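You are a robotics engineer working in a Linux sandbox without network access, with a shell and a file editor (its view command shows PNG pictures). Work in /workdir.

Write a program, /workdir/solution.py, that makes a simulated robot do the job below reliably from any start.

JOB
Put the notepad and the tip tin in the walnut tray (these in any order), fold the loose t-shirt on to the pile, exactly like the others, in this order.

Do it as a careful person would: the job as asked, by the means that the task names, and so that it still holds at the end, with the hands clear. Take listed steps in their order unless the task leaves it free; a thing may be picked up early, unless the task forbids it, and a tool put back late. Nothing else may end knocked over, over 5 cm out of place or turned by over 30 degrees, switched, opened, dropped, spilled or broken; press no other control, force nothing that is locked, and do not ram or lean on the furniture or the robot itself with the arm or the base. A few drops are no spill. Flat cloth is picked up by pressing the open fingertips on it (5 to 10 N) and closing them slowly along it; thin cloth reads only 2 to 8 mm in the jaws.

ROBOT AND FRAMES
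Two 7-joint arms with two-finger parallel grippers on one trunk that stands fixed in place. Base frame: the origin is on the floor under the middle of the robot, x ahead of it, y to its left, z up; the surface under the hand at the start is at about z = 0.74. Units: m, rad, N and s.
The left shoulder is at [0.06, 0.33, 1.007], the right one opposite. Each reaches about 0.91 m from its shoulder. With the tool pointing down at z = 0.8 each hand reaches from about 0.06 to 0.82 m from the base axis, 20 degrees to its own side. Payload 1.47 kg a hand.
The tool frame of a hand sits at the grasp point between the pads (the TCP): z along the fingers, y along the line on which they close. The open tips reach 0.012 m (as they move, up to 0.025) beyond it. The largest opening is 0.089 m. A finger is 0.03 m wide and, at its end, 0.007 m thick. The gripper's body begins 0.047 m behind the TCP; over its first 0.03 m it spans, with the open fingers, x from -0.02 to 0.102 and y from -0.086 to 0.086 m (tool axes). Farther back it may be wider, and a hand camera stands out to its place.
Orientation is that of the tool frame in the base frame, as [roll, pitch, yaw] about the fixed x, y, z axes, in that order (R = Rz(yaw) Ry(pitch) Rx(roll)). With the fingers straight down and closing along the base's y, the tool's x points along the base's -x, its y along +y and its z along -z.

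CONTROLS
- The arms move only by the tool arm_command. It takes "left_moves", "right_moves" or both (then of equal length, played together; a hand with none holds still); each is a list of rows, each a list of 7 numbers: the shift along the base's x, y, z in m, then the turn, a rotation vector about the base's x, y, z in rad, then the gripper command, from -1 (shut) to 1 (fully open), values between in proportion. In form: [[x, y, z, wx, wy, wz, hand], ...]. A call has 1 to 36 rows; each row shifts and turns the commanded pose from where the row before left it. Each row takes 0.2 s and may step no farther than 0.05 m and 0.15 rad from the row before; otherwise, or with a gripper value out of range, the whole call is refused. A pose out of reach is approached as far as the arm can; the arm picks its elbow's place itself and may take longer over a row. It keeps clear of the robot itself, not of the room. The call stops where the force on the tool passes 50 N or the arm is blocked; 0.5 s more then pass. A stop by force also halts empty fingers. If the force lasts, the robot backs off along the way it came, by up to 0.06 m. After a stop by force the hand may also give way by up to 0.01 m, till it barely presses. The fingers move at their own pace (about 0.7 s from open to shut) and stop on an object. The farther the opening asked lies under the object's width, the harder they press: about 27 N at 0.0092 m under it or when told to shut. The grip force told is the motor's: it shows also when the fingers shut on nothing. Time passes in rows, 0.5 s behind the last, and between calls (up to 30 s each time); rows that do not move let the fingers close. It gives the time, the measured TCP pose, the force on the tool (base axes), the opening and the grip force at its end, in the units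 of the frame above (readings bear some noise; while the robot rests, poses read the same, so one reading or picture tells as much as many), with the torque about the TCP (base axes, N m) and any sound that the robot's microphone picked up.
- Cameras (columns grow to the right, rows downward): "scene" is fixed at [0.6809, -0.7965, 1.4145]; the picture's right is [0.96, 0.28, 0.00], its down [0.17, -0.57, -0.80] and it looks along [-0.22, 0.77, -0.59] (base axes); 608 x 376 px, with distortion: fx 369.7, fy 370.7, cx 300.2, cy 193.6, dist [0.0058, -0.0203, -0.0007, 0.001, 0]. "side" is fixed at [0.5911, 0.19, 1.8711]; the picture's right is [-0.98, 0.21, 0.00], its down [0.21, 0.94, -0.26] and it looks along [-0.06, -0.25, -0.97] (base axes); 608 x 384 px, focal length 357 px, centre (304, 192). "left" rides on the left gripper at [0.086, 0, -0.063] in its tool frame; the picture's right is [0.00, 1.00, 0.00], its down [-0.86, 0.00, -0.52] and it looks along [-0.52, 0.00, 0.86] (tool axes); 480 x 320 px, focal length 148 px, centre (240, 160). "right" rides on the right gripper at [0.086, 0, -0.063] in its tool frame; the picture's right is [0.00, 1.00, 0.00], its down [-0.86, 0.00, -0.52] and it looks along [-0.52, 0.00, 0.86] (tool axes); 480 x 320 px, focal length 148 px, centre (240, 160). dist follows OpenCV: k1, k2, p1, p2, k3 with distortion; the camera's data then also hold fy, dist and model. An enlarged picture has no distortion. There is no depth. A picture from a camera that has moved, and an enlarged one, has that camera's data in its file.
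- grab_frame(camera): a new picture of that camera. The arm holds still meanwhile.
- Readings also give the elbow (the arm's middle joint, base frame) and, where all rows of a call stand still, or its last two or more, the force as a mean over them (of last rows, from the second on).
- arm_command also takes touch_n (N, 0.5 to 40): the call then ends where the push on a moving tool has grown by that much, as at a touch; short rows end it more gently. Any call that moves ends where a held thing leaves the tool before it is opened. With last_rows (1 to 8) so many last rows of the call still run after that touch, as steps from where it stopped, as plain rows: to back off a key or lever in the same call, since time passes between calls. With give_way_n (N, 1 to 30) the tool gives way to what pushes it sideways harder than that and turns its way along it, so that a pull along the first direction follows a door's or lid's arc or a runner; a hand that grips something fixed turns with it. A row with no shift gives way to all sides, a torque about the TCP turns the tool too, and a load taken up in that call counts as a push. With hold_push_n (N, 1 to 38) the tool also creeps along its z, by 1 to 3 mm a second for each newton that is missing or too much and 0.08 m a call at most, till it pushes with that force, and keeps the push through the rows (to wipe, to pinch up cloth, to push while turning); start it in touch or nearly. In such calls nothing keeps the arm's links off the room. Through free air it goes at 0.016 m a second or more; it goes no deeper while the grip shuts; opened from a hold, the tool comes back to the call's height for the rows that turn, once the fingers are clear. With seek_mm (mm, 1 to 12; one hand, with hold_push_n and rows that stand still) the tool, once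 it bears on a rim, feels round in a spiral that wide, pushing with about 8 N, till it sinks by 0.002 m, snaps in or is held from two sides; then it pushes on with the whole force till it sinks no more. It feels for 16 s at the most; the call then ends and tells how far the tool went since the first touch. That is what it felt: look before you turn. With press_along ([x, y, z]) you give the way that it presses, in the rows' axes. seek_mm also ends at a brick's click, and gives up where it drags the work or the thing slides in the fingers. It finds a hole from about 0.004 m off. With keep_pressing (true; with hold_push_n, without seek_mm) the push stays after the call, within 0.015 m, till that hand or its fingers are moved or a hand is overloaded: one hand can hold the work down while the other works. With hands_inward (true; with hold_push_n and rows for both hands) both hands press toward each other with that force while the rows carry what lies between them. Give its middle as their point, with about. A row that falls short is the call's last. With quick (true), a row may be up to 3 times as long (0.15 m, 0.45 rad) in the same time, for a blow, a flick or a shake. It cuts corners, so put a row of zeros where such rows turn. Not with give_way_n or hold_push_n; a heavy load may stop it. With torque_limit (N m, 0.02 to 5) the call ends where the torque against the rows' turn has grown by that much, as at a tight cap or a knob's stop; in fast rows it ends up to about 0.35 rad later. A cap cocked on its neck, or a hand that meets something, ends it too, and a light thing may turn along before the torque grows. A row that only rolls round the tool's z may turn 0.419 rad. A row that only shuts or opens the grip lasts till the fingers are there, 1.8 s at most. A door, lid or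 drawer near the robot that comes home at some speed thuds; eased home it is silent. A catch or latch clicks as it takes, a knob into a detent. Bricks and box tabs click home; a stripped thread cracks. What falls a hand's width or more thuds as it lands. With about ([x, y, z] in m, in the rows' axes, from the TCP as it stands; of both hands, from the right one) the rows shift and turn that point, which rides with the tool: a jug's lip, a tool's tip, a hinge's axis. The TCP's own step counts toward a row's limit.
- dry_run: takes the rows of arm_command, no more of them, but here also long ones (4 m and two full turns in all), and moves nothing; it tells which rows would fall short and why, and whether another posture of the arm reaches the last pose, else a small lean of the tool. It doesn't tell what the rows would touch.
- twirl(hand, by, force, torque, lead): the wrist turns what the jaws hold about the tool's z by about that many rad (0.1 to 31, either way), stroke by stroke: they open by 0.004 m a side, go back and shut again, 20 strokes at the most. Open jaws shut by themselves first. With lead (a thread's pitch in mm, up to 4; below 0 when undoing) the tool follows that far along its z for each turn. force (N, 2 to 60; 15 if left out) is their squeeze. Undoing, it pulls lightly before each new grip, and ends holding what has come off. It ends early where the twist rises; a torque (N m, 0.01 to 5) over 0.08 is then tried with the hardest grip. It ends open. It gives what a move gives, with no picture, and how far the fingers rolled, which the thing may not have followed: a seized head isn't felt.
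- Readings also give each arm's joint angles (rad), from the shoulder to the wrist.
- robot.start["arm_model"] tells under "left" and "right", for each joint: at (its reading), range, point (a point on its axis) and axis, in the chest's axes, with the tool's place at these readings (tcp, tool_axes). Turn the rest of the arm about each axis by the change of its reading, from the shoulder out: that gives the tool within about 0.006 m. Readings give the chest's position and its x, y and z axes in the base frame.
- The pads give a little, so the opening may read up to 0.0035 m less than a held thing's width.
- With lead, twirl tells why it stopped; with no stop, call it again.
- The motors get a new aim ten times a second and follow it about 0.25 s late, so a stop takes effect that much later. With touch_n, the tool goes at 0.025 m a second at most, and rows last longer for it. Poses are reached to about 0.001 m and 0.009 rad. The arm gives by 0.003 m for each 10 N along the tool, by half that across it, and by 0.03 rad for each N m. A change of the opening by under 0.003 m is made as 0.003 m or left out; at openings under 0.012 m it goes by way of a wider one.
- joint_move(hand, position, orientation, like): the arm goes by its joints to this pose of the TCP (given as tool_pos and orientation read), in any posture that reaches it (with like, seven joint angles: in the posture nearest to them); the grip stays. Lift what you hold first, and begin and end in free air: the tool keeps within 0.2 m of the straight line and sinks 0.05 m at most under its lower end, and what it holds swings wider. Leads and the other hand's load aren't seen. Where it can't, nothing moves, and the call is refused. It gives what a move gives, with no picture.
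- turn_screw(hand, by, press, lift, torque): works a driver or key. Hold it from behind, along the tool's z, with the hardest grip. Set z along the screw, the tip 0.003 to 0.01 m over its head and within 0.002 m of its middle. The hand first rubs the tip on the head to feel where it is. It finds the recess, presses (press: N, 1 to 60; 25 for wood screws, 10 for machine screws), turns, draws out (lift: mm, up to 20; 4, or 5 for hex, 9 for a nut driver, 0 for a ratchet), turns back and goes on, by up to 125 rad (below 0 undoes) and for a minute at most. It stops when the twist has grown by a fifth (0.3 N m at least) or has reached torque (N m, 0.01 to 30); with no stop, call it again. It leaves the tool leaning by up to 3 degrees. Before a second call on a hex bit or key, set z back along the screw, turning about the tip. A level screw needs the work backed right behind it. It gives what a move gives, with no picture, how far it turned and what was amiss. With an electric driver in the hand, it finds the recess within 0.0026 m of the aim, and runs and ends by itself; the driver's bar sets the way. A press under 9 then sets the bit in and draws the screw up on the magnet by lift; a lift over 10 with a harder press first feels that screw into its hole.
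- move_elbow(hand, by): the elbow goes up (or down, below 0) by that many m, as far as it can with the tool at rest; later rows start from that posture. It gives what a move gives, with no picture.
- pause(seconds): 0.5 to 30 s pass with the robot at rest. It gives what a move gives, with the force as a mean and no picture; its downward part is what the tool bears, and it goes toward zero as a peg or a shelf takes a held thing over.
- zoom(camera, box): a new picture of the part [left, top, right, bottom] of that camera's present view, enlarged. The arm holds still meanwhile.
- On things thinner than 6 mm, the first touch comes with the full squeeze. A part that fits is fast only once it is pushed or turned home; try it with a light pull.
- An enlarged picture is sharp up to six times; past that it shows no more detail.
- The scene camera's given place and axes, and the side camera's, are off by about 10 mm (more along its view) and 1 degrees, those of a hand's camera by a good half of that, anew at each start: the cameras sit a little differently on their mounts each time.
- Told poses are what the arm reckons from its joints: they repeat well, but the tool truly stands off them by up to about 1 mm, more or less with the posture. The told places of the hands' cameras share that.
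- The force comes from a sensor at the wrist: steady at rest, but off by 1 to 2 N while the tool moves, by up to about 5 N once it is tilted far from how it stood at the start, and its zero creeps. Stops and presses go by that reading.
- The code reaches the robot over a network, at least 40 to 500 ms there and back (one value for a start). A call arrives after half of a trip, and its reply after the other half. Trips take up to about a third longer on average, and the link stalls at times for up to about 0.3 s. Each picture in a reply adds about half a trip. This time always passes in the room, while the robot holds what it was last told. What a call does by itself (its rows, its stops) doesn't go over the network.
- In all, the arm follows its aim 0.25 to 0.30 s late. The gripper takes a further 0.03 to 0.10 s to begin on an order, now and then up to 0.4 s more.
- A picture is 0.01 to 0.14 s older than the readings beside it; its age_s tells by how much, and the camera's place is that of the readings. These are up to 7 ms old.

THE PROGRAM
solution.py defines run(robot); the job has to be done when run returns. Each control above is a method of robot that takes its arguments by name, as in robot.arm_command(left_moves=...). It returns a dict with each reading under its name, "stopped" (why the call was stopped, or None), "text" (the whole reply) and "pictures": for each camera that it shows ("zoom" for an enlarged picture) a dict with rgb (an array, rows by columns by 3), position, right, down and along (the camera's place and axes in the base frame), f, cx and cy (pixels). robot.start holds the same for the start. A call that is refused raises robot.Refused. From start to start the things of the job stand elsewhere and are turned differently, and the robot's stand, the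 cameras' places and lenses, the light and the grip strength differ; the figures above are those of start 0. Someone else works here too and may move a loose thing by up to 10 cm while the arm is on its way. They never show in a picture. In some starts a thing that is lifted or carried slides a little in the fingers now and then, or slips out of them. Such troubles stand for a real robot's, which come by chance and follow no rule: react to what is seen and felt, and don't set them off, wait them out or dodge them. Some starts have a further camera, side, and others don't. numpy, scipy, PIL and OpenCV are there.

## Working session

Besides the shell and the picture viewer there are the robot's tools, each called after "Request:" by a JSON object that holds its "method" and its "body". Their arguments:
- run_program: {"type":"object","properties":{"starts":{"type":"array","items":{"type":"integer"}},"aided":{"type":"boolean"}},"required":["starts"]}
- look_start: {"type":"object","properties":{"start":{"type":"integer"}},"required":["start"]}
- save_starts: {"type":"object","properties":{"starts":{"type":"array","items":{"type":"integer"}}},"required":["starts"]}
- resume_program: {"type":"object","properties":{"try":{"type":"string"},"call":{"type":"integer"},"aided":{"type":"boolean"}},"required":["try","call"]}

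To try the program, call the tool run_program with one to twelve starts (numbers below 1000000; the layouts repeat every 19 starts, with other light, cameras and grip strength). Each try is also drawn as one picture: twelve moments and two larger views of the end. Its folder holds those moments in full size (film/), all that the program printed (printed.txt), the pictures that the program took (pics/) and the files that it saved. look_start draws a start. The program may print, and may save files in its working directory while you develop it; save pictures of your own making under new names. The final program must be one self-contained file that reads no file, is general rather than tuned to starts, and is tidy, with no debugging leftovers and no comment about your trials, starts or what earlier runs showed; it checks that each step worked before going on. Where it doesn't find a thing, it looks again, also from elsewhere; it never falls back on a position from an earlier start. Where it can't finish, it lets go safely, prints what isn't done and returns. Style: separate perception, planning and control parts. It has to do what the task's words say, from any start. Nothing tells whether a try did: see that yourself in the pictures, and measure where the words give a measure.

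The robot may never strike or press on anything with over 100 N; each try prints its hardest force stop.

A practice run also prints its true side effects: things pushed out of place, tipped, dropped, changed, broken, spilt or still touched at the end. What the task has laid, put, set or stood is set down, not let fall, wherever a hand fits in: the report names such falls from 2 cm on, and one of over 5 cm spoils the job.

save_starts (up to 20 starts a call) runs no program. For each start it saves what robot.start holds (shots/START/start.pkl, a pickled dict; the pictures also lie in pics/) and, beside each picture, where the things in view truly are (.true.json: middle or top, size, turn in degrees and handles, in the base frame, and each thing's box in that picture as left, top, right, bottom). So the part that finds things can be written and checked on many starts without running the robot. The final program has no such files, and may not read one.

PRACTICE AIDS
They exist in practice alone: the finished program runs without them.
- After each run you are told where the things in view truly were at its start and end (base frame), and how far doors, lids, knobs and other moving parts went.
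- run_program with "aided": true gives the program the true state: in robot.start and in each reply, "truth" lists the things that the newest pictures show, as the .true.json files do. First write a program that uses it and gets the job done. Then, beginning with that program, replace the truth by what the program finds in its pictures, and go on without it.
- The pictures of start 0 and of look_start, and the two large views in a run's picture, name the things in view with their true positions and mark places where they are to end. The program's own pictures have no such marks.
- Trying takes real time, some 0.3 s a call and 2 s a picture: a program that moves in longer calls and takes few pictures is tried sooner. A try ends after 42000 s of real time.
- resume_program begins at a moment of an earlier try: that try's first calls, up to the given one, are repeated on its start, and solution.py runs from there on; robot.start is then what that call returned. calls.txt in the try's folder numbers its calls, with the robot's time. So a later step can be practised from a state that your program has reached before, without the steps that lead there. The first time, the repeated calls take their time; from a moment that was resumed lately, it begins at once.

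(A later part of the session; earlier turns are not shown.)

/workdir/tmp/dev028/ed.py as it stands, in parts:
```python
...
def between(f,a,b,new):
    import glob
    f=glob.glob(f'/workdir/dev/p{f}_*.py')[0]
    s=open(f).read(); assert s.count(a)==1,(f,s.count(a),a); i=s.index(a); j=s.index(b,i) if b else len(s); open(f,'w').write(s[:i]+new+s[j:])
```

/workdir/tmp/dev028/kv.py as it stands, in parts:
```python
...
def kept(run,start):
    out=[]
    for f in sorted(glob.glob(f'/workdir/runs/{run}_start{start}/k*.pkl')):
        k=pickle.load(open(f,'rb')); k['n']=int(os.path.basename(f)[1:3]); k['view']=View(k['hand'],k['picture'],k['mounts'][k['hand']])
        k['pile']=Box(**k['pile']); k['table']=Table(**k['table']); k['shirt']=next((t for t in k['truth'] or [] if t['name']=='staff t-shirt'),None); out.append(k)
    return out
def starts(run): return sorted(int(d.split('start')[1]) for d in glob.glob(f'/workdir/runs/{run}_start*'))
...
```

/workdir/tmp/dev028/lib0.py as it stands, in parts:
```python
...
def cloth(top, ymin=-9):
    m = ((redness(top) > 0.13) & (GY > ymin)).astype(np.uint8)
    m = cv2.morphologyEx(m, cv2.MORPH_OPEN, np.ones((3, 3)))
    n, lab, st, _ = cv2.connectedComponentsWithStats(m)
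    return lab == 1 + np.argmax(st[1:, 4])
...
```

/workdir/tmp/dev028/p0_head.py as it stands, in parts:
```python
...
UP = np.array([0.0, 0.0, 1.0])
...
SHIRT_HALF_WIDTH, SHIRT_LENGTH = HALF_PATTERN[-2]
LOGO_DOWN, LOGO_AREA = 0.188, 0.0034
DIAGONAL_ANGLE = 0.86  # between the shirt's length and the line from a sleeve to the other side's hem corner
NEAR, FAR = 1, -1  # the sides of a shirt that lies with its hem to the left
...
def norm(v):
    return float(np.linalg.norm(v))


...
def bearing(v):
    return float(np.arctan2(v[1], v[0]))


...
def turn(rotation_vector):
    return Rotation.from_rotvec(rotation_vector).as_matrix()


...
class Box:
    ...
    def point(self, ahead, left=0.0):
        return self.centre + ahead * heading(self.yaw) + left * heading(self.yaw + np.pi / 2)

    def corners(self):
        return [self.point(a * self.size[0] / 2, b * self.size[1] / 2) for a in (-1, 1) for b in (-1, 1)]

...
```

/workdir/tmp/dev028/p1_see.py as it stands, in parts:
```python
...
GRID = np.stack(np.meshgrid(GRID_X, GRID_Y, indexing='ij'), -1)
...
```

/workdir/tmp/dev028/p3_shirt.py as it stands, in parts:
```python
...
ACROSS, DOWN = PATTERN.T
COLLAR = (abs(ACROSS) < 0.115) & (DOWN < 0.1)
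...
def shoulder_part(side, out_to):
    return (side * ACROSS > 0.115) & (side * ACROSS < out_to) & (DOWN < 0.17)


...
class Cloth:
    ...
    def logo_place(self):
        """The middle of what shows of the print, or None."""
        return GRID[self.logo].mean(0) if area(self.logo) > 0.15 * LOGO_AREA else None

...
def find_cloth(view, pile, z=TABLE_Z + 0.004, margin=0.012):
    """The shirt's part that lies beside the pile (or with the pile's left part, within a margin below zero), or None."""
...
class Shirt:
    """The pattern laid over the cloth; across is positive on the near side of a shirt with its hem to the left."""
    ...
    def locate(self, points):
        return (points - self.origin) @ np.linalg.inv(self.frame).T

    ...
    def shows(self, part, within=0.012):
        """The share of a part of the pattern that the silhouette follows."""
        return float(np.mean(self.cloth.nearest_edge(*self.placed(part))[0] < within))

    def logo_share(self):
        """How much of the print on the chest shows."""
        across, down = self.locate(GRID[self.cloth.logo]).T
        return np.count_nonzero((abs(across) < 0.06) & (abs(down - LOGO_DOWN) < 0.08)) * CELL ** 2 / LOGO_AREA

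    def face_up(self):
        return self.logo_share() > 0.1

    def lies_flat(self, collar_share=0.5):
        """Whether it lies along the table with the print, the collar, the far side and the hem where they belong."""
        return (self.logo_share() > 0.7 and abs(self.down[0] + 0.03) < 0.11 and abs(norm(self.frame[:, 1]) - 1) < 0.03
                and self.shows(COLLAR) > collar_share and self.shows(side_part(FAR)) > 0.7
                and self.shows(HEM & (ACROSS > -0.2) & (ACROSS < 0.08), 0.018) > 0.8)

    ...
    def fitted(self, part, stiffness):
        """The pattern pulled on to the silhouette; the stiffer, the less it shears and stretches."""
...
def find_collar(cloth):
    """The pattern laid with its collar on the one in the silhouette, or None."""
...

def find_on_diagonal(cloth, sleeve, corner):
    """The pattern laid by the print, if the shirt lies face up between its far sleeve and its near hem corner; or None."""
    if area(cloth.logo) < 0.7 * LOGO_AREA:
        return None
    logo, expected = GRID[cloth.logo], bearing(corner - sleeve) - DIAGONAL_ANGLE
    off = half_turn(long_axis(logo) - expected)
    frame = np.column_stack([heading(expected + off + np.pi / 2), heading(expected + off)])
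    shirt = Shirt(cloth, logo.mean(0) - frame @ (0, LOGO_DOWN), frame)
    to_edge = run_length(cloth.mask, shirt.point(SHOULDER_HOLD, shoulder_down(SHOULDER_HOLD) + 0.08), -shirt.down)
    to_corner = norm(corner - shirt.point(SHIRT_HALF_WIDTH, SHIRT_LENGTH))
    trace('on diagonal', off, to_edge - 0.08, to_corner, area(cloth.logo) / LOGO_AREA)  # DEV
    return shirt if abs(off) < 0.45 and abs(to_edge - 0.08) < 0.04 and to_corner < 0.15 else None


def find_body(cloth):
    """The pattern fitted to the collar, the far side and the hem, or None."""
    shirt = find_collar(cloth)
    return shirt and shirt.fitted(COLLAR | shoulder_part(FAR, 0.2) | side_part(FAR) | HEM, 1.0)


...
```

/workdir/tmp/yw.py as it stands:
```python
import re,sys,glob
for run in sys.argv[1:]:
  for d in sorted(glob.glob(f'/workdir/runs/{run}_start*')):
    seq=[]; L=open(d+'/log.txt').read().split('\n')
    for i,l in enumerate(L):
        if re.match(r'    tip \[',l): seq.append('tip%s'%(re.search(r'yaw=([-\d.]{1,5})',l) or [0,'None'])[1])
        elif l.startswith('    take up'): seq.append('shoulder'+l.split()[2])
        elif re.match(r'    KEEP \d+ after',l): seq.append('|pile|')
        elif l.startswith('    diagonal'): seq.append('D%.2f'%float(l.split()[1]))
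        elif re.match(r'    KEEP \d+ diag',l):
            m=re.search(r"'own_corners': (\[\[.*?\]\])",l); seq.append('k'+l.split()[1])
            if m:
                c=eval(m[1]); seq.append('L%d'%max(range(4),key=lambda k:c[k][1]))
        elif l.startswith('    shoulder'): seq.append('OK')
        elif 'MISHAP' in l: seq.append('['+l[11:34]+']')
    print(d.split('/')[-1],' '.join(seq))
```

```bash
cd /workdir/dev; cat p7_fold.py; cat build.sh kv.py lg.sh ../tmp/dg.py
```

```text
# ----------------------------------------------------------------------------
# The job: the shirt
# ----------------------------------------------------------------------------

ROUNDS = 16
HEAP_TRIES, FACE_UP_TRIES, TURN_BACK = (-1, -1, 1), (1, -1, 1), True
FOLD_BEYOND_PINCH = 0.004
LAY_Z = TABLE_Z + 0.043
# A tuck lifts the fold's line inward till the flap hangs free, and lays it back over the flap: (inward, height).
TUCK_PATH = ((0.06, 0.175), (0.24, 0.27), (0.17, 0.135), (0.04, 0.055), (-0.015, 0.043))


class ShirtWork:
    """What spreading and folding share: the free part of the table, to the left of the pile, and the look at it."""

    def __init__(self, arms, bench):
        self.arms, self.bench = arms, bench

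    @property
    def near(self):
        """The x at which the work begins: the table's edge, if that leaves the arms room."""
        return max(self.bench.table.near, 0.25)

    @property
    def beside(self):
        """The y at which the free part of the table begins."""
        return max(corner[1] for corner in self.bench.pile.corners()) - 0.005

    def see(self):
        """The cloth as seen from over the free part of the table, or None."""
        arms = self.arms
        arms.retire({LEFT: looking(LEFT, (self.near + 0.3, self.beside + 0.38), 0.6), RIGHT: WAITING})
        view = arms.look(LEFT)
        cloth = find_cloth(view, self.bench.pile)
        keep(self, 'see', view, cloth)  # DEV
        return cloth

    def let_go(self):
        """Leave the shirt to one hand, lower it to the free part of the table, and open that hand too."""
        arms = self.arms
        shut = sorted((hand for hand in HANDS if arms.opening[hand] == 0), key=lambda hand: not arms.holding([hand]))
        for hand in shut[1:]:
            arms.release([hand], 0.06)
            with suppress(Mishap):
                arms.park(hand)
        for hand in shut[:1]:
            place, z = (self.near + 0.22, self.beside + (0.4 if hand == LEFT else 0.15)), arms.position(hand)[2]
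            with suppress(Mishap):
                if z > TABLE_Z + 0.12:
                    arms.go(hand, *[carrying(hand, at(place, height), arms.yaw(hand)) for height in (max(z, 1.0), LAY_Z + 0.06)])
            arms.release([hand], 0.06)


class Spreading(ShirtWork):
    """Brings the shirt to lie flat and face up, with its hem to the left."""

    def __init__(self, arms, bench):
        super().__init__(arms, bench)
        self.trailing_yaw = ALONG_X  # at which the left hand's hold trails to the right with its pinched face up

    def spread(self, attempt):
        """What hangs lowest from the shirt's top is a hem corner, and from there the other side's sleeve."""
        for side in FACE_UP_TRIES if self.take_up(attempt) else HEAP_TRIES:
            trace('TRY', side, self.trailing_yaw)  # DEV
            shirt = self.open_out(side * self.trailing_yaw)
            if shirt:
                break
        else:
            raise Mishap('it did not open out face up')
        self.lay_by_side(shirt, self.trailing_yaw if TURN_BACK else side * self.trailing_yaw)
        cloth = self.see()
        shirt = cloth and find_body(cloth)
        trace_shirt(self, shirt)  # DEV
        if not (shirt and shirt.lies_flat()):
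            raise Mishap('it does not lie flat')
        return shirt

    def take_up(self, attempt):
        """Get what should be a hem corner into the left hand; tells whether it is pinched from the shirt's face."""
        bench, cloth = self.bench, self.see()
        shirt = cloth and find_collar(cloth)
        if bench.pile_covered and (cloth is None or area(cloth.mask) < 0.02):
            self.arms.take({LEFT: stance_at(LEFT, bench.pile.point(0.11, 0.07), ALONG_Y, most_turn=1.5)}, bench.pile_top + 0.005)
            by_face = True
        elif shirt and self.take_shoulder(shirt):
            by_face = shirt.face_up()
        else:
            middle = np.array([self.near + 0.3, self.beside + 0.38]) if cloth is None else cloth.centre
            self.take_tip(middle + ((0, 0.3), (0, -0.3), (-0.3, 0))[attempt % 3])
            by_face = False
            if attempt % 4 == 0:
                return by_face
        self.change_ends()
        return by_face

    def take_shoulder(self, shirt):
        """Pinch the shoulder from which the shirt opens out face up; tells whether it could be got at."""
        side, usable = FAR if shirt.face_up() else NEAR, self.bench.free() & (depth_in(shirt.cloth.mask) > 0.01)
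        trace('take up', side, shirt.origin, shirt.down, shirt.logo_share())  # DEV
        for across in (SHOULDER_HOLD, 0.14, 0.1):
            place = shirt.shoulder(side * across, 0.02)
            stance = stance_at(LEFT, place, bearing(shirt.down), most_turn=1.5)
            if stance and sample(usable, place)[0]:
                self.arms.take({LEFT: stance})
                return True
        return False

    def take_tip(self, near):
        """Pinch a pointed end of the cloth near a place with the left hand."""
        bench = self.bench
        cloth = bench.search(lambda view: find_cloth(view, bench.pile, TABLE_Z + 0.008), 'it',
                             (self.near + 0.27, np.clip(near[1] - 0.2, self.beside + 0.2, 0.65)), LEFT, 0.48)
        place, inward = tip_to_take(cloth, bench.free(), near)
        stance = self.arms.take({LEFT: stance_at(LEFT, place, inward, most_turn=1.5)}, opening=0.045)[LEFT]
        trace('tip', near, stance, 'inward', inward)  # DEV
        self.trailing_yaw = ALONG_X if np.cos(stance.yaw - inward) < 0 else -ALONG_X

    def draw_line(self, yaw):
        """Hang the shirt from the left hand, and draw it out so that its lowest end trails on the table."""
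        arms, x, y = self.arms, self.near + 0.2, min(self.beside + 0.06, 0.11)
        lift = [arms.raised(LEFT, 0.07), carrying(LEFT, (x, y + 0.2, 1.3), (arms.yaw(LEFT) + yaw) / 2),
                carrying(LEFT, (x, y + 0.08, 1.62), yaw), carrying(LEFT, (x, y, 1.57), yaw)]
        arms.follow({LEFT: lift, RIGHT: [WAITING]}, BRISK)
        dev_top(self)  # DEV
        arms.wait(1.5)
        dev_top(self)  # DEV
        arms.go(LEFT, *[carrying(LEFT, point, yaw) for point in ((x, y + 0.3, 1.37), (x, y + 0.66, 1.13))])
        arms.expect_cloth([LEFT])

    def change_ends(self):
        """Lay out what the left hand holds, and take the end that hung lowest instead."""
        arms = self.arms
        self.draw_line(ALONG_X)
        arms.go(LEFT, carrying(LEFT, at(arms.position(LEFT), LAY_Z + 0.04), ALONG_X))
        arms.release([LEFT], 0.06)
        cloth = self.see()
        if cloth is None:
            raise Mishap('it is not to be seen')
        self.take_tip(cloth.right_end())

    def open_out(self, yaw):
        """Lay the shirt out between the left hand and its farthest end; gives it if it then lies face up."""
        arms, pile = self.arms, self.bench.pile
        self.draw_line(yaw)
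        arms.go(RIGHT, looking(RIGHT, (self.near + 0.24, min(self.beside + 0.12, 0.18)), 0.45), pace=FREE)
        view = arms.look(RIGHT)
        cloth = find_cloth(view, pile, TABLE_Z + 0.01)
        keep(self, 'line', view, cloth)  # DEV
        end = cloth and cloth.farthest_from(arms.position(LEFT)[:2], self.bench.free())
        if end is None:
            raise Mishap('its end is not to be seen')
        arms.take({RIGHT: stance_at(RIGHT, end, ALONG_X, most_turn=1.2)}, opening=0.055)
        end, corner = self.lay_diagonal(yaw)
        arms.go(RIGHT, looking(RIGHT, end + 0.35 * (corner - end) - (0.18, 0), 0.5), pace=FREE)
        view = arms.look(RIGHT)
        cloth = find_cloth(view, pile, margin=-1 if end[1] < self.beside - 0.1 else 0.012)
        keep(self, 'diag', view, cloth)  # DEV
        logo = cloth and cloth.logo_place()
        if cloth is None or norm(corner - end) < 0.68 or (logo is not None and norm(logo - corner) < 0.4):
            raise Mishap('it is not held by a hem corner')
        return find_on_diagonal(cloth, end, corner)

    def lay_diagonal(self, yaw):
        """Stretch the shirt between both hands, lay it away from the robot and open the right one; gives both places."""
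        arms, yaws = self.arms, {LEFT: yaw, RIGHT: ALONG_X}
        # The near shoulder comes to lie about 0.37 to the left of the right hand, which has to get there.
        y = min(self.beside + 0.03, np.interp(self.near, (0.25, 0.33), (0.31, 0.37)) - 0.37, self.bench.table.left - 0.92)
        z = LAY_Z + (0.015 if y > self.beside else 0.05)
        right, left = diagonal_ends(self.near, y, self.bench.tray)
        x, gap = max(right - 0.45, 0.22), min(arms.span() + 0.03, 0.68)
        lift = paths_of({RIGHT: [(x + 0.06, y + 0.03, 1.25)], LEFT: [(x + 0.06, y + 0.03 + gap, 1.25)]}, yaws, 0.07)
        arms.follow({RIGHT: [arms.raised(RIGHT, 0.04)] + lift[RIGHT], LEFT: [Pose()] + lift[LEFT]}, BRISK)
        length = arms.stretch(0.85 - gap) - 0.015
        trace('diagonal', length, y, right, left)  # DEV
        along = np.array([left - right, np.sqrt(length ** 2 - (left - right) ** 2), 0])
        ways = (np.array([(x, y, 1.2), (far, y, z)]) for far in right - np.arange(0, 0.07, 0.015))
        arms.follow(arms.first_in_reach(paths_of({RIGHT: way, LEFT: way + along}, yaws) for way in ways))
        places = arms.position(RIGHT)[:2], arms.position(LEFT)[:2]
        arms.release([RIGHT], 0.06)
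        return places

    def lay_by_side(self, shirt, yaw):
        """Take the near shoulder to the hem corner that is held, hang the shirt by that side and draw it down on to the table."""
        arms, x, y = self.arms, self.near + 0.25, self.beside + 0.1
        stance = stance_at(RIGHT, shirt.shoulder(NEAR * SHOULDER_HOLD, 0.02), bearing(shirt.down), most_turn=1.2)
        trace('shoulder', stance)  # DEV
        yaws = {RIGHT: ALONG_X + arms.take({RIGHT: stance})[RIGHT].yaw - bearing(shirt.down), LEFT: yaw + 0.6}
        gap = min(arms.span() - 0.04, 0.54)
        lift = paths_of({RIGHT: [(x, y, 1.3)], LEFT: [(x, y + gap, 1.35)]}, yaws, 0.05)
        half = {hand: carrying(hand, (arms.position(hand) + lift[hand][0].position) / 2 + 0.02 * UP, (arms.yaw(hand) + yaws[hand]) / 2)
                for hand in HANDS}
        arms.follow({hand: [arms.raised(hand, 0.04), half[hand]] + lift[hand] for hand in HANDS}, BRISK)
        length = arms.stretch(0.66 - gap) - 0.012
        trace('side', length)  # DEV
        arms.follow(arms.first_in_reach(paths_of(side_lay(self.near, y, length, reach), yaws)
                                        for reach in np.arange(0.895, 0.82, -0.012)))
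        arms.expect_cloth(HANDS)
        arms.release(HANDS)


class Folding(ShirtWork):
    """Tucks the flat shirt's sides under and lays the strip, doubled, on the pile."""

    def fold(self, shirt):
        cloth = self.tuck(shirt, NEAR)
        shirt = cloth and find_body(cloth)
        trace_shirt(self, shirt)  # DEV
        if not (shirt and shirt.lies_flat(collar_share=0.3)):
            raise Mishap('the first tuck spoilt it')
        cloth = self.tuck(shirt, FAR)
        shirt = cloth and find_collar(cloth)
        strip = shirt and Strip.of(shirt)
        if strip: trace('strip', strip.axis, strip.length, strip.sides(np.arange(0.04, 0.62, 0.08)))  # DEV
        if not (strip and strip.is_even()):
            raise Mishap('the second tuck spoilt it')
        self.bench.follow_pile()
        self.lay_on_pile(self.hold_across(self.within_reach(shirt, strip)))

    def tuck(self, shirt, side):
        """Fold one side under along the shirt's length; gives the cloth as it then lies."""
        arms, collar = self.arms, find_collar(shirt.cloth)
        folds = STRIP_WIDTH / 2 + np.array([0.006, 0.007])  # at the shoulder and the hem; the middle draws in
        if side == FAR:
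            made = [run_length(shirt.cloth.mask, start, shirt.across) for start in (collar.point(0, 0.1), shirt.point(0, 0.62))]
            trace('near fold', np.array(made))  # DEV
            folds += np.clip(0.5 * (folds - made), -0.012, 0.012)
        top, bottom = side * (folds - FOLD_BEYOND_PINCH)
        places = {RIGHT: collar.shoulder(top, 0.022), LEFT: shirt.hem(bottom, 0.022)}
        stances = arms.take({hand: stance_at(hand, places[hand], bearing(shirt.down)) for hand in HANDS})
        trace('tuck', top, bottom, stances)  # DEV
        line = places[LEFT] - places[RIGHT]
        extra = arms.stretch(0.04, 1.5) - 0.006 - norm(line)
        places = {hand: places[hand] + sign * extra / 2 * unit(line) for hand, sign in ((LEFT, 1), (RIGHT, -1))}
        inward = side * heading(bearing(line) - np.pi / 2)
        arms.follow(paths_of({hand: [at(places[hand] + s * inward, TABLE_Z + z) for s, z in TUCK_PATH] for hand in HANDS},
                             {hand: stances[hand].yaw for hand in HANDS}))
        arms.expect_cloth(HANDS)
        arms.release(HANDS)
        return self.see()

    def within_reach(self, shirt, strip):
        """Draw the strip by its shoulders towards the pile, if the right hand doesn't get to its middle."""
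        arms = self.arms
        way = np.array([0.3 if strip.axis.centre[0] < 0.45 else 0.0, -1.0])
        shift = next((s for s in np.arange(0, 0.35, 0.02) if cross_stances(strip, s * way * (0.5, 1))), 0)
        trace('shift', shift)  # DEV
        if shift == 0:
            return strip
        by, z = (shift + 0.03) * way, self.bench.pile_top + 0.048
        places = {LEFT: shirt.point(-0.11, 0.05), RIGHT: shirt.point(0.11, 0.05)}
        stances = arms.take({hand: stance_at(hand, place, bearing(shirt.down) - np.pi / 2) for hand, place in places.items()})
        arms.follow(paths_of({hand: [at(place - (0, 0.01), z), at(place + by, z)] for hand, place in places.items()},
                             {hand: stances[hand].yaw for hand in HANDS}))
        arms.release(HANDS)
        cloth = self.see()
        if cloth is None:
            raise Mishap('it is not to be seen')
        return Strip(cloth, Box(strip.axis.point(-0.28) + by * (0.5, 1), strip.axis.size, strip.axis.yaw), strip.length)

    def hold_across(self, strip):
        """Pinch the strip at both ends of the cross fold's line, through the flaps under it."""
        arms, stances = self.arms, cross_stances(strip)
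        trace('cross', stances)  # DEV
        if stances is None:
            raise Mishap('its middle is out of reach')
        stances = arms.take(stances, TABLE_Z + 0.003, CROSS_OPENING, TWO_LAYERS, alike=True, push=CROSS_PUSH)
        gathered = CROSS_OPENING / 2 * (1 + 0.73 * arms.repinches)
        return CrossHold(stances, norm(stances[LEFT].xy - stances[RIGHT].xy), CROSS_FOLD - gathered)

    def lay_on_pile(self, hold):
        """Lift the strip so that it hangs doubled, turn it, and lay it on the pile from the far end."""
        arms, pile, top = self.arms, self.bench.pile, self.bench.pile_top
        arms.follow(arms.first_in_reach(hold.paths(hold.lift(top, hurry)) for hurry in (0, 0.03, 0.06)))
        over = np.array([CROSS_CARRY_X, min(hold.middle[1], 0.28)])
        slack_span = arms.span()
        hold.gap += arms.stretch(0.05, 1.5) - slack_span - 0.008
        paths = arms.first_in_reach(hold.paths(pile_lay(pile, top, over, out, hold.hanging))
                                    for out in np.arange(0.235, 0.14, -0.012))
        trace('gap', hold.gap, 'hanging', hold.hanging, 'out', (paths[LEFT][1].position + paths[RIGHT][1].position) / 2 - at(pile.centre, top), paths[LEFT][1].axes[:, 2], paths[RIGHT][1].axes[:, 2])  # DEV
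        self.bench.pile_covered = True
        arms.follow({hand: path[:1] for hand, path in paths.items()})
        arms.follow({hand: path[1:2] for hand, path in paths.items()}, GENTLE)
        arms.wait(2.0)
        arms.expect_cloth(HANDS)
        dev_hang(self)  # DEV
        arms.follow({hand: path[2:] for hand, path in paths.items()})
        arms.release(HANDS)

    def faults(self):
        """What is seen to be wrong with the shirt on the pile."""
        self.arms.retire({LEFT: looking(LEFT, (self.near + 0.3, self.beside + 0.38), 0.6), RIGHT: WAITING})
        view = self.bench.pile_view()
        dev_after(self, view)  # DEV
        return Folded(view, self.bench.pile, self.bench.pile_top + 0.012).faults()


def fold_shirt(arms, bench):
    """Tells whether the shirt lies neatly on the pile in the end."""
    spreading, folding = Spreading(arms, bench), Folding(arms, bench)
    for attempt in range(ROUNDS):
        if late(): break  # DEV
        try:
            folding.fold(spreading.spread(attempt))
            faults = folding.faults()
        except Mishap as mishap:
            print(f't-shirt: {mishap}')
            trace('MISHAP', mishap)  # DEV
            folding.let_go()
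            continue
        faults = dev_faults(faults)  # DEV
        if faults:
            print('t-shirt: on the pile it ' + ', '.join(faults))
        if not faults or attempt >= ROUNDS - 3:
            return not faults
    return False


def run(robot):
    arms, done = Arms(robot), dict.fromkeys([TIN.name, NOTEPAD.name, 't-shirt'], False)
    variant(robot)  # DEV
    try:
        bench = Bench(arms)
        trace(bench.pile, bench.table)  # DEV
        dev_layout(bench)  # DEV
        stowing = Stowing(arms, bench)
        for item in ITEMS:
            done[item.name] = stowing.stow(item)
        bench.find_pile()
        dev_before(arms, bench)  # DEV
        if not bench.pile_is_clear():
            raise Mishap('the pile is not clear for the t-shirt')
        done['t-shirt'] = fold_shirt(arms, bench)
        for item in ITEMS:
            done[item.name] = stowing.stow(item)
    except Mishap as mishap:
        print(mishap)
    for hand in HANDS:
        with suppress(Mishap):
            arms.park(hand)
    undone = [name for name, is_done in done.items() if not is_done]
    print('Not done: ' + ', '.join(undone) if undone else 'Done.')


#!/bin/bash
cd /workdir/dev
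if [ "$1" = final ]; then cat p[0-7]_*.py | grep -v '# DEV$' > ../solution.py
else cat p[0-8]_*.py "$@" > ../solution.py; fi
python3 -m py_compile ../solution.py; wc -l ../solution.py
"""kv.py RUN TAGS [starts] : sheet of kept views"""
import pickle, sys, glob, os
exec(''.join(open(f).read() for f in sorted(glob.glob('/workdir/dev/p[0-4]_*.py'))))
sys.path.insert(0,'/workdir/dev'); from util import sheet
def kept(run,start):
    out=[]
    for f in sorted(glob.glob(f'/workdir/runs/{run}_start{start}/k*.pkl')):
        k=pickle.load(open(f,'rb')); k['n']=int(os.path.basename(f)[1:3]); k['view']=View(k['hand'],k['picture'],k['mounts'][k['hand']])
        k['pile']=Box(**k['pile']); k['table']=Table(**k['table']); k['shirt']=next((t for t in k['truth'] or [] if t['name']=='staff t-shirt'),None); out.append(k)
    return out
def starts(run): return sorted(int(d.split('start')[1]) for d in glob.glob(f'/workdir/runs/{run}_start*'))
def draw(k,z=0.744,gain=True):
    im=k['view'].top(k['picture']['rgb'],z)
    if gain: im=im*min(2,200/max(np.percentile(im[...,0][im[...,0]>0],80),1))
    im=np.clip(im,0,255).astype(np.uint8)[:,:,::-1].copy()
    if k['shirt']:
        for i,p in enumerate(k['shirt']['own_corners']):
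            r,c=cell_of(p[:2]); cv2.putText(im,str(i),(int(c)-4,int(r)+4),0,0.45,(255,255,0),1)
    return im
def crop(k,im):
    r,c=map(int,cell_of([k['table'].near,k['pile'].centre[1]])); im=np.pad(im,((100,100),(100,100),(0,0))); r+=100;c+=100
    return im[r-350:r+30,c-510:c-10]
if __name__=='__main__':
    run=sys.argv[1]; ims=[];labs=[]
    for spec in sys.argv[3:] or map(str,starts(run)):
        s,_,ns=spec.partition(':'); K=kept(run,s)
        for k in K:
            if (str(k['n']) in ns.split(',')) if ns else (k['tag'] in sys.argv[2].split(',') and k["n"]>1):
                ims.append(crop(k,draw(k))); labs.append(f"{s}:{k['n']} {k['tag']} c{k['call']}")
    cols=int(os.environ.get('C',6)); w=1800//cols if cols>3 else 500
    sheet(ims,cols,'/workdir/tmp/a.png',size=(w,int(w*0.76)),labels=labs)
#!/bin/bash
# lg.sh RUN START : compact log (J=1 keeps the joints)
if [ -z "$J" ]; then X='s/ j\[[^]]*\]//g;'; fi
sed -E "$X"'s/ f\[[^]]*\]//g; s/out of reach, approached as far as the arm can/SHORT/g; s/(KEEP|SNAP) ([0-9]+ [a-z0-9]+ call [0-9]+).*/\1 \2/; s/\[[0-9]+s (t=[0-9.]+)\]/\1/; s/, /,/g' /workdir/runs/$1_start$2/log.txt | grep -v 't=None'
exec(open('/workdir/dev/kv.py').read().split("if __name__")[0])
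import re
TR=[]
def trace(*a): TR.append(a)
ims=[];labs=[]
for run in sys.argv[1:]:
  for s in starts(run):
    log=open(f'/workdir/runs/{run}_start{s}/log.txt').read().split('\n')
    for k in kept(run,s):
        if k['tag']!='diag': continue
        i=next(i for i,l in enumerate(log) if f"KEEP {k['n']} diag" in l)
        rows=[l for l in log[:i] if re.match(r'\d+ \[',l) and 't=None' not in l]
        l=next(l for l in rows[::-1] if all(float(w)<0.012 for w in re.findall(r'\] w([\d.]+)',l)))
        corner,end=[np.array(eval(p))[:2] for p in re.findall(r'\| (\[[^\]]*\])',l)]
        on=end[1]<max(c[1] for c in k['pile'].corners())-0.105
        cloth=find_cloth(k['view'],k['pile'],margin=-1 if on else 0.012)
        TR.clear(); b=find_on_diagonal(cloth,end,corner)
        im=draw(k)
        def mark(p,col): r,c=cell_of(p); cv2.circle(im,(int(c),int(r)),5,col,-1)
        if b: mark(b.shoulder(0.19,0.02),(255,255,0))
        print(run,s,k['n'],'on' if on else '  ','OK' if b else '--',np.round(TR[0][1:],3) if TR else 'logo %.2f'%(area(cloth.logo)/LOGO_AREA))
        if not b or on: ims.append(crop(k,im)); labs.append(f"{run} {s}:{k['n']} {'OK' if b else ''}")
sheet(ims,6,'/workdir/tmp/a.png',size=(300,228),labels=labs)
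```

```bash
cd /workdir; python3 tmp/dg.py 028 2>&1 | tail -50; python3 tmp/yw.py 028 | cut -c1-400
```

```text
028 57 6    -- logo 0.46
028 57 10    -- logo 0.44
028 57 14    -- logo 0.00
028 58 6    -- logo 0.41
028 58 10    -- logo 0.39
028 58 14    -- logo 0.00
028 59 6    -- logo 0.58
028 59 10    -- logo 0.58
028 59 14    -- logo 0.00
028 60 6    -- logo 0.41
028 60 10    -- logo 0.41
028 60 14    -- logo 0.00
028 62 6    -- logo 0.43
028 62 10    -- logo 0.43
028 62 14    -- logo 0.00
028 64 6    -- logo 0.36
028 64 10    -- logo 0.34
028 64 14    -- logo 0.53
028 65 6    OK [ 0.023 -0.004  0.14   1.006]
028 65 17    -- logo 0.00
028 67 6    -- logo 0.39
028 67 10    -- logo 0.41
028 67 14    -- logo 0.00
028 70 6    -- logo 0.41
028 70 10    -- logo 0.39
028 70 14    -- logo 0.00
028 71 6 on -- logo 0.41
028 71 10 on -- logo 0.42
028 71 14 on -- logo 0.00
028 73 6    -- logo 0.42
028 73 10    -- logo 0.42
028 73 14    -- logo 0.49
028 74 6 on -- logo 0.34
028 74 10 on -- logo 0.35
028 74 14 on -- logo 0.00
028_start57 tip1.364 D0.73 k6 L1 D0.74 k10 L1 D0.73 k14 L1 [it did not open out fac]
028_start58 tip1.238 D0.73 k6 L1 D0.73 k10 L1 D0.75 k14 L1 [it did not open out fac]
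028_start59 tip1.000 D0.76 k6 L1 D0.76 k10 L1 D0.75 k14 L1 [it did not open out fac]
028_start60 tip1.167 D0.70 k6 L1 D0.72 k10 L1 D0.73 k14 L1 [it did not open out fac]
028_start62 tip0.680 D0.73 k6 L1 D0.73 k10 L1 D0.76 k14 L1 [it did not open out fac]
028_start64 tip1.068 D0.73 k6 L1 D0.73 k10 L1 D0.78 k14 L1 [it did not open out fac]
028_start65 tip1.239 D0.71 k6 L1 OK [the second tuck spoilt ] tip0.585 tip0.396 D0.65 k17 L1 [it is not held by a hem]
028_start67 tip1.223 D0.73 k6 L1 D0.74 k10 L1 D0.74 k14 L1 [it did not open out fac]
028_start70 tip0.622 D0.71 k6 L1 D0.71 k10 L1 D0.72 k14 L1 [it did not open out fac]
028_start71 tip1.134 D0.74 k6 L1 D0.76 k10 L1 D0.73 k14 L1 [it did not open out fac]
028_start73 tip1.040 D0.73 k6 L1 D0.76 k10 L1 D0.77 k14 L1 [it did not open out fac]
028_start74 tip0.856 D0.73 k6 L1 D0.74 k10 L1 D0.74 k14 L1 [it did not open out fac]
```

View /workdir/tmp/a.png

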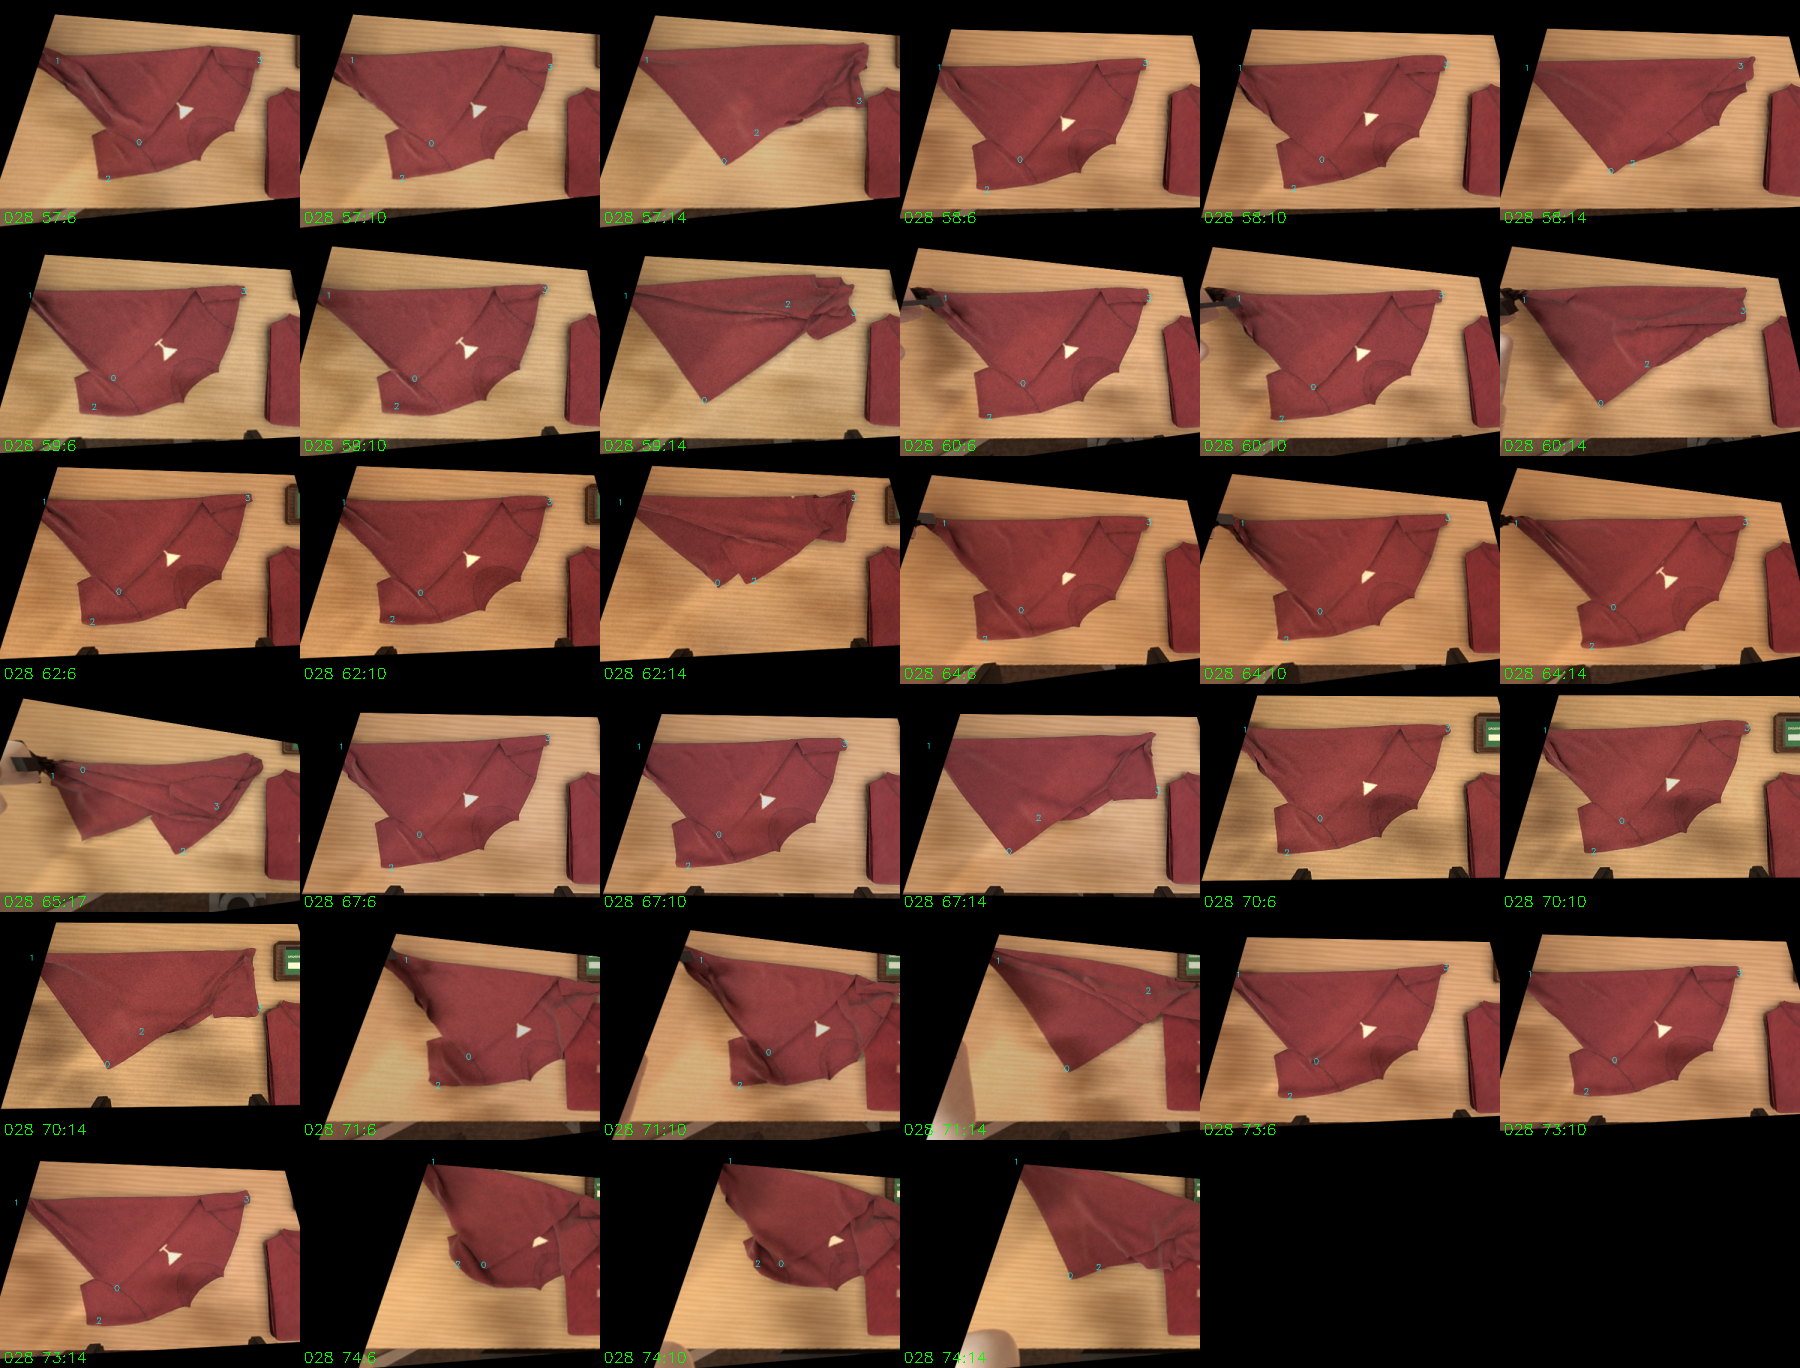

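```bash
cd /workdir; cat dev/ed.py; cat > tmp/q.py <<'E'
exec(open('/workdir/dev/kv.py').read().split("if __name__")[0])
def trace(*a): pass
for run in ('022','024'):
  for s in starts(run):
    for k in kept(run,s):
        if k['tag']!='see': continue
        c=find_cloth(k['view'],k['pile']); sh=c and find_body(c)
        if sh and sh.lies_flat():
            col=find_collar(c); q=col.locate(GRID[c.logo]); print(run,s,k['n'],np.round([np.percentile(q[:,1],2),q[:,1].mean(),q[:,1].max(),q[:,0].mean()],3), np.round(sh.origin,3), 'pile edge', round(max(c[1] for c in k['pile'].corners()),3))
E
python3 tmp/q.py | head -60
```

```text
def sub(f,a,b):
    import glob
    f=glob.glob(f'/workdir/dev/p{f}_*.py')[0]
    s=open(f).read(); assert s.count(a)==1,(f,s.count(a),a); open(f,'w').write(s.replace(a,b))
def between(f,a,b,new):
    import glob
    f=glob.glob(f'/workdir/dev/p{f}_*.py')[0]
    s=open(f).read(); assert s.count(a)==1,(f,s.count(a),a); i=s.index(a); j=s.index(b,i) if b else len(s); open(f,'w').write(s[:i]+new+s[j:])
022 21 5 [ 0.147  0.2    0.247 -0.001] [ 0.581 -0.118] pile edge -0.144
022 21 6 [ 0.143  0.195  0.243 -0.   ] [ 0.547 -0.123] pile edge -0.144
022 21 15 [0.141 0.191 0.237 0.006] [ 0.574 -0.122] pile edge -0.144
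022 21 16 [0.138 0.189 0.237 0.01 ] [ 0.546 -0.127] pile edge -0.144
022 22 5 [0.146 0.197 0.244 0.   ] [ 0.573 -0.074] pile edge -0.095
022 22 6 [ 0.143  0.195  0.243 -0.005] [ 0.535 -0.08 ] pile edge -0.095
022 22 15 [ 0.123  0.172  0.216 -0.008] [ 0.551 -0.061] pile edge -0.095
022 24 7 [0.141 0.191 0.237 0.003] [ 0.46  -0.075] pile edge -0.122
022 24 15 [ 0.149  0.201  0.249 -0.002] [ 0.483 -0.099] pile edge -0.122
022 24 16 [ 0.146  0.198  0.245 -0.003] [ 0.447 -0.1  ] pile edge -0.122
022 26 5 [ 0.143  0.196  0.243 -0.001] [ 0.524 -0.034] pile edge -0.055
022 26 6 [0.142 0.194 0.24  0.003] [ 0.49  -0.042] pile edge -0.055
022 26 16 [ 0.146  0.198  0.244 -0.001] [ 0.51  -0.027] pile edge -0.055
022 26 17 [0.141 0.194 0.241 0.001] [ 0.484 -0.029] pile edge -0.055
022 27 5 [ 0.147  0.199  0.245 -0.001] [ 0.549 -0.015] pile edge -0.028
022 27 6 [0.145 0.195 0.242 0.003] [ 0.514 -0.023] pile edge -0.028
022 27 12 [ 0.143  0.192  0.235 -0.006] [ 0.533 -0.004] pile edge -0.028
022 27 13 [ 0.139  0.191  0.238 -0.001] [ 0.501 -0.009] pile edge -0.028
022 29 5 [ 0.148  0.2    0.246 -0.001] [ 0.506 -0.138] pile edge -0.165
022 29 6 [ 0.147  0.198  0.244 -0.001] [ 0.473 -0.147] pile edge -0.165
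022 29 15 [0.144 0.195 0.242 0.005] [ 0.494 -0.138] pile edge -0.165
022 29 16 [0.139 0.192 0.239 0.003] [ 0.447 -0.148] pile edge -0.165
022 32 5 [0.141 0.191 0.239 0.001] [ 0.493 -0.123] pile edge -0.146
022 32 6 [0.138 0.189 0.235 0.004] [ 0.457 -0.126] pile edge -0.146
022 33 5 [0.147 0.197 0.243 0.002] [0.454 0.173] pile edge 0.162
022 33 6 [0.142 0.186 0.233 0.001] [0.424 0.166] pile edge 0.162
022 35 5 [0.145 0.196 0.243 0.005] [ 0.509 -0.106] pile edge -0.131
022 35 6 [0.14  0.193 0.24  0.005] [ 0.47  -0.112] pile edge -0.131
022 35 15 [ 0.15   0.203  0.249 -0.004] [ 0.482 -0.108] pile edge -0.131
022 35 16 [ 0.146  0.198  0.246 -0.005] [ 0.456 -0.111] pile edge -0.131
024 41 5 [ 0.146  0.198  0.244 -0.003] [ 0.574 -0.075] pile edge -0.097
024 41 6 [ 0.14   0.193  0.241 -0.002] [ 0.519 -0.087] pile edge -0.097
024 47 5 [0.146 0.198 0.244 0.   ] [ 0.492 -0.041] pile edge -0.063
024 47 6 [0.14  0.191 0.238 0.007] [ 0.466 -0.043] pile edge -0.063
024 49 5 [0.145 0.196 0.243 0.001] [ 0.487 -0.081] pile edge -0.116
024 49 6 [0.14  0.189 0.232 0.   ] [ 0.454 -0.088] pile edge -0.116
024 50 5 [0.146 0.198 0.244 0.001] [ 0.505 -0.066] pile edge -0.089
024 50 6 [0.14  0.193 0.238 0.004] [ 0.48 -0.07] pile edge -0.089
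024 53 5 [ 0.149  0.2    0.247 -0.   ] [ 0.486 -0.032] pile edge -0.052
024 53 6 [0.144 0.195 0.242 0.   ] [ 0.45  -0.035] pile edge -0.052
024 56 9 [0.145 0.197 0.244 0.002] [ 0.522 -0.059] pile edge -0.086
024 56 10 [0.14  0.192 0.238 0.007] [ 0.488 -0.066] pile edge -0.086
```

```bash
cd /workdir; cat > tmp/e_d1.py <<'E'
import sys; sys.path.insert(0,'/workdir/dev'); from ed import *
between(3,'def find_on_diagonal','def find_body','''def find_on_diagonal(cloth, sleeve, corner):
    """The pattern laid by the near shoulder, if the chest lies face up between the far sleeve and the near hem corner; or None.

    The hem's half may lie folded over the chest and hide all but the top of the print.
    """
    if cloth.logo_place() is None:
        return None
    frame = turn((bearing(corner - sleeve) - DIAGONAL_ANGLE) * UP)[:2, 1::-1]
    across, down = (GRID[cloth.logo] @ frame).T
    shoulder = shoulder_part(NEAR, 0.22)
    shirt = Shirt(cloth, frame @ (across.mean(), np.percentile(down, 2) - LOGO_TOP), frame)
    shirt = shirt.fitted(shoulder | (COLLAR & (NEAR * ACROSS > 0)), 3.0)
    to_corner = norm(corner - shirt.point(SHIRT_HALF_WIDTH, SHIRT_LENGTH))
    trace('on diagonal', shirt.shows(shoulder), to_corner, shirt.logo_share(), bearing(shirt.down) - bearing(frame[:, 1]), *shirt.locate(cloth.logo_place()))  # DEV
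    return shirt if shirt.shows(shoulder) > 0.7 and shirt.face_up() and to_corner < 0.25 else None


''')
sub(0,'LOGO_DOWN, LOGO_AREA = 0.188, 0.0034','LOGO_TOP, LOGO_DOWN, LOGO_AREA = 0.143, 0.188, 0.0034')
E
python3 tmp/e_d1.py; sed -i 's/if not b or on: ims/if not b and area(cloth.logo)>0.1*LOGO_AREA or on and b or os.environ.get("ALL") and b: ims/' tmp/dg.py; python3 tmp/dg.py 019 022 024 028 2>&1 | tail -120
```

```text
019 0 3    OK [ 1.     0.069  1.036 -0.046  0.014  0.203]
019 1 3    OK [1.    0.042 0.968 0.009 0.017 0.192]
019 2 3    OK [ 1.     0.063  0.968 -0.017  0.011  0.198]
019 3 3    OK [1.    0.068 0.955 0.007 0.012 0.195]
019 3 15    -- [ 1.     0.315  0.    -0.713  0.198  0.253]
019 5 3    OK [ 1.     0.076  0.999 -0.058  0.016  0.2  ]
019 7 3    OK [ 1.     0.081  0.907 -0.047  0.015  0.198]
019 7 13    -- [ 0.526  0.454  0.127  0.406 -0.062  0.153]
019 8 3    OK [ 1.     0.07   0.976 -0.013  0.012  0.199]
019 8 11    -- [ 1.     0.461  0.    -0.797  0.145  0.214]
019 8 12    -- [ 0.474  0.382  0.126 -0.545  0.087  0.269]
019 8 13    -- logo 0.00
019 10 3    -- logo 0.00
019 10 4    -- logo 0.00
019 10 5    OK [1.    0.07  0.469 0.014 0.022 0.163]
019 10 12    OK [1.    0.021 0.96  0.009 0.006 0.202]
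019 13 3    -- logo 0.00
019 13 4    OK [ 1.     0.092  0.438 -0.066  0.016  0.156]
019 14 3    -- logo 0.00
019 14 4    -- logo 0.00
019 14 5    -- logo 0.00
019 17 3    -- logo 0.00
019 17 4    OK [ 1.     0.118  0.535 -0.148  0.023  0.166]
019 17 5    -- logo 0.00
019 17 10    -- logo 0.00
019 17 11    -- logo 0.00
019 18 3    OK [ 1.     0.074  1.026 -0.033  0.012  0.204]
022 19 4    -- logo 0.00
022 19 5    -- logo 0.00
022 19 6    OK [ 1.     0.119  0.476 -0.006  0.016  0.163]
022 20 4    -- logo 0.00
022 20 5    OK [1.    0.062 0.324 0.166 0.025 0.15 ]
022 21 4    OK [ 1.     0.063  0.994 -0.006  0.015  0.2  ]
022 21 14    OK [ 1.     0.057  0.942 -0.033  0.025  0.194]
022 22 4    OK [ 1.     0.083  0.947 -0.025  0.015  0.199]
022 22 14    OK [1.    0.049 0.947 0.019 0.004 0.181]
022 24 4    -- logo 0.00
022 24 5    OK [ 1.     0.098  0.478 -0.072  0.018  0.162]
022 24 14    OK [ 1.     0.038  0.98  -0.027  0.018  0.205]
022 26 4    OK [ 1.     0.072  1.039 -0.032  0.013  0.198]
022 26 14    OK [ 1.     0.047  1.068 -0.007  0.019  0.208]
022 26 15    OK [1.    0.042 0.984 0.12  0.01  0.203]
022 27 4    OK [ 1.     0.073  0.904 -0.026  0.008  0.2  ]
022 27 11    OK [ 1.     0.046  0.894  0.045 -0.001  0.19 ]
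022 29 4    OK [ 1.     0.052  0.912 -0.021  0.006  0.199]
022 29 14    OK [1.    0.024 0.942 0.062 0.017 0.198]
022 32 4    OK [ 1.     0.041  0.969 -0.003  0.011  0.194]
022 32 14    OK [1.    0.029 0.831 0.024 0.042 0.22 ]
022 32 15    OK [ 1.     0.085  0.533  0.035 -0.055  0.2  ]
022 32 16    -- [1.    0.037 0.006 0.354 0.087 0.225]
022 32 20    OK [ 1.     0.097  0.936 -0.055  0.033  0.218]
022 32 21    OK [1.    0.107 0.699 0.098 0.048 0.221]
022 32 22    OK [ 1.     0.148  0.8    0.172 -0.024  0.194]
022 33 4 on OK [ 1.     0.097  0.912 -0.043  0.024  0.203]
022 33 15 on OK [ 1.     0.128  0.719 -0.015 -0.043  0.199]
022 33 19 on -- logo 0.05
022 35 4    OK [ 1.     0.064  0.948 -0.007  0.013  0.198]
022 35 14    OK [1.    0.025 0.94  0.003 0.013 0.204]
022 36 4 on OK [1.    0.082 0.772 0.056 0.031 0.197]
022 36 8 on -- [ 1.     0.425  0.    -0.861  0.15   0.199]
022 36 11 on -- logo 0.00
022 36 15 on -- logo 0.00
024 40 4    -- logo 0.00
024 40 8    -- logo 0.00
024 40 12    -- [ 1.     0.327  0.    -0.712  0.191  0.228]
024 41 4    OK [ 1.     0.064  1.082 -0.032  0.013  0.198]
024 42 4    -- logo 0.00
024 42 8    -- logo 0.00
024 42 12    -- logo 0.00
024 44 4    -- logo 0.00
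024 44 8    OK [1.    0.056 0.464 0.125 0.013 0.151]
024 46 4    -- logo 0.00
024 46 8    OK [ 1.     0.07   0.846  0.03  -0.002  0.164]
024 47 4    OK [ 1.     0.053  1.066 -0.008  0.011  0.199]
024 49 4    OK [ 1.     0.055  1.093 -0.009  0.006  0.199]
024 50 4    OK [ 1.     0.068  1.001 -0.027  0.015  0.194]
024 52 6 on -- logo 0.00
024 52 10 on -- logo 0.00
024 53 4    OK [ 1.     0.073  0.995 -0.029  0.012  0.204]
024 55 4 on -- logo 0.00
024 55 8 on -- logo 0.00
024 56 4    -- logo 0.00
024 56 8    OK [ 1.     0.044  0.959 -0.005  0.009  0.195]
028 57 6    OK [ 1.     0.112  0.461 -0.01   0.01   0.16 ]
028 57 10    OK [ 1.     0.119  0.442 -0.004  0.011  0.159]
028 57 14    -- logo 0.00
028 58 6    OK [ 1.     0.109  0.408 -0.017  0.007  0.156]
028 58 10    OK [1.    0.107 0.393 0.023 0.005 0.156]
028 58 14    -- logo 0.00
028 59 6    OK [ 1.     0.076  0.579 -0.007  0.007  0.17 ]
028 59 10    OK [1.    0.072 0.581 0.004 0.009 0.17 ]
028 59 14    -- logo 0.00
028 60 6    OK [ 1.     0.125  0.409 -0.027  0.005  0.16 ]
028 60 10    OK [ 1.     0.124  0.408 -0.042  0.005  0.161]
028 60 14    -- logo 0.00
028 62 6    OK [ 1.     0.096  0.431 -0.009  0.005  0.16 ]
028 62 10    OK [ 1.     0.095  0.428 -0.007  0.002  0.16 ]
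028 62 14    -- logo 0.00
028 64 6    OK [ 1.     0.13   0.359 -0.075  0.01   0.156]
028 64 10    OK [ 1.     0.127  0.339 -0.057  0.009  0.156]
028 64 14    OK [1.    0.062 0.526 0.007 0.005 0.168]
028 65 6    OK [ 1.     0.139  1.006 -0.049  0.011  0.195]
028 65 17    -- logo 0.00
028 67 6    OK [ 1.     0.103  0.394 -0.012  0.005  0.158]
028 67 10    OK [ 1.     0.105  0.407 -0.021  0.002  0.159]
028 67 14    -- logo 0.00
028 70 6    OK [ 1.     0.109  0.413 -0.021  0.005  0.155]
028 70 10    OK [1.    0.105 0.389 0.013 0.006 0.156]
028 70 14    -- logo 0.00
028 71 6 on OK [ 1.     0.123  0.412 -0.013  0.017  0.16 ]
028 71 10 on OK [ 1.     0.117  0.419 -0.024  0.026  0.167]
028 71 14 on -- logo 0.00
028 73 6    OK [1.    0.097 0.419 0.002 0.008 0.157]
028 73 10    OK [ 1.     0.086  0.42  -0.002  0.005  0.161]
028 73 14    OK [1.    0.048 0.487 0.033 0.008 0.169]
028 74 6 on OK [ 1.     0.153  0.335 -0.018  0.021  0.151]
028 74 10 on OK [ 1.     0.168  0.349 -0.07   0.028  0.158]
028 74 14 on -- logo 0.00
```

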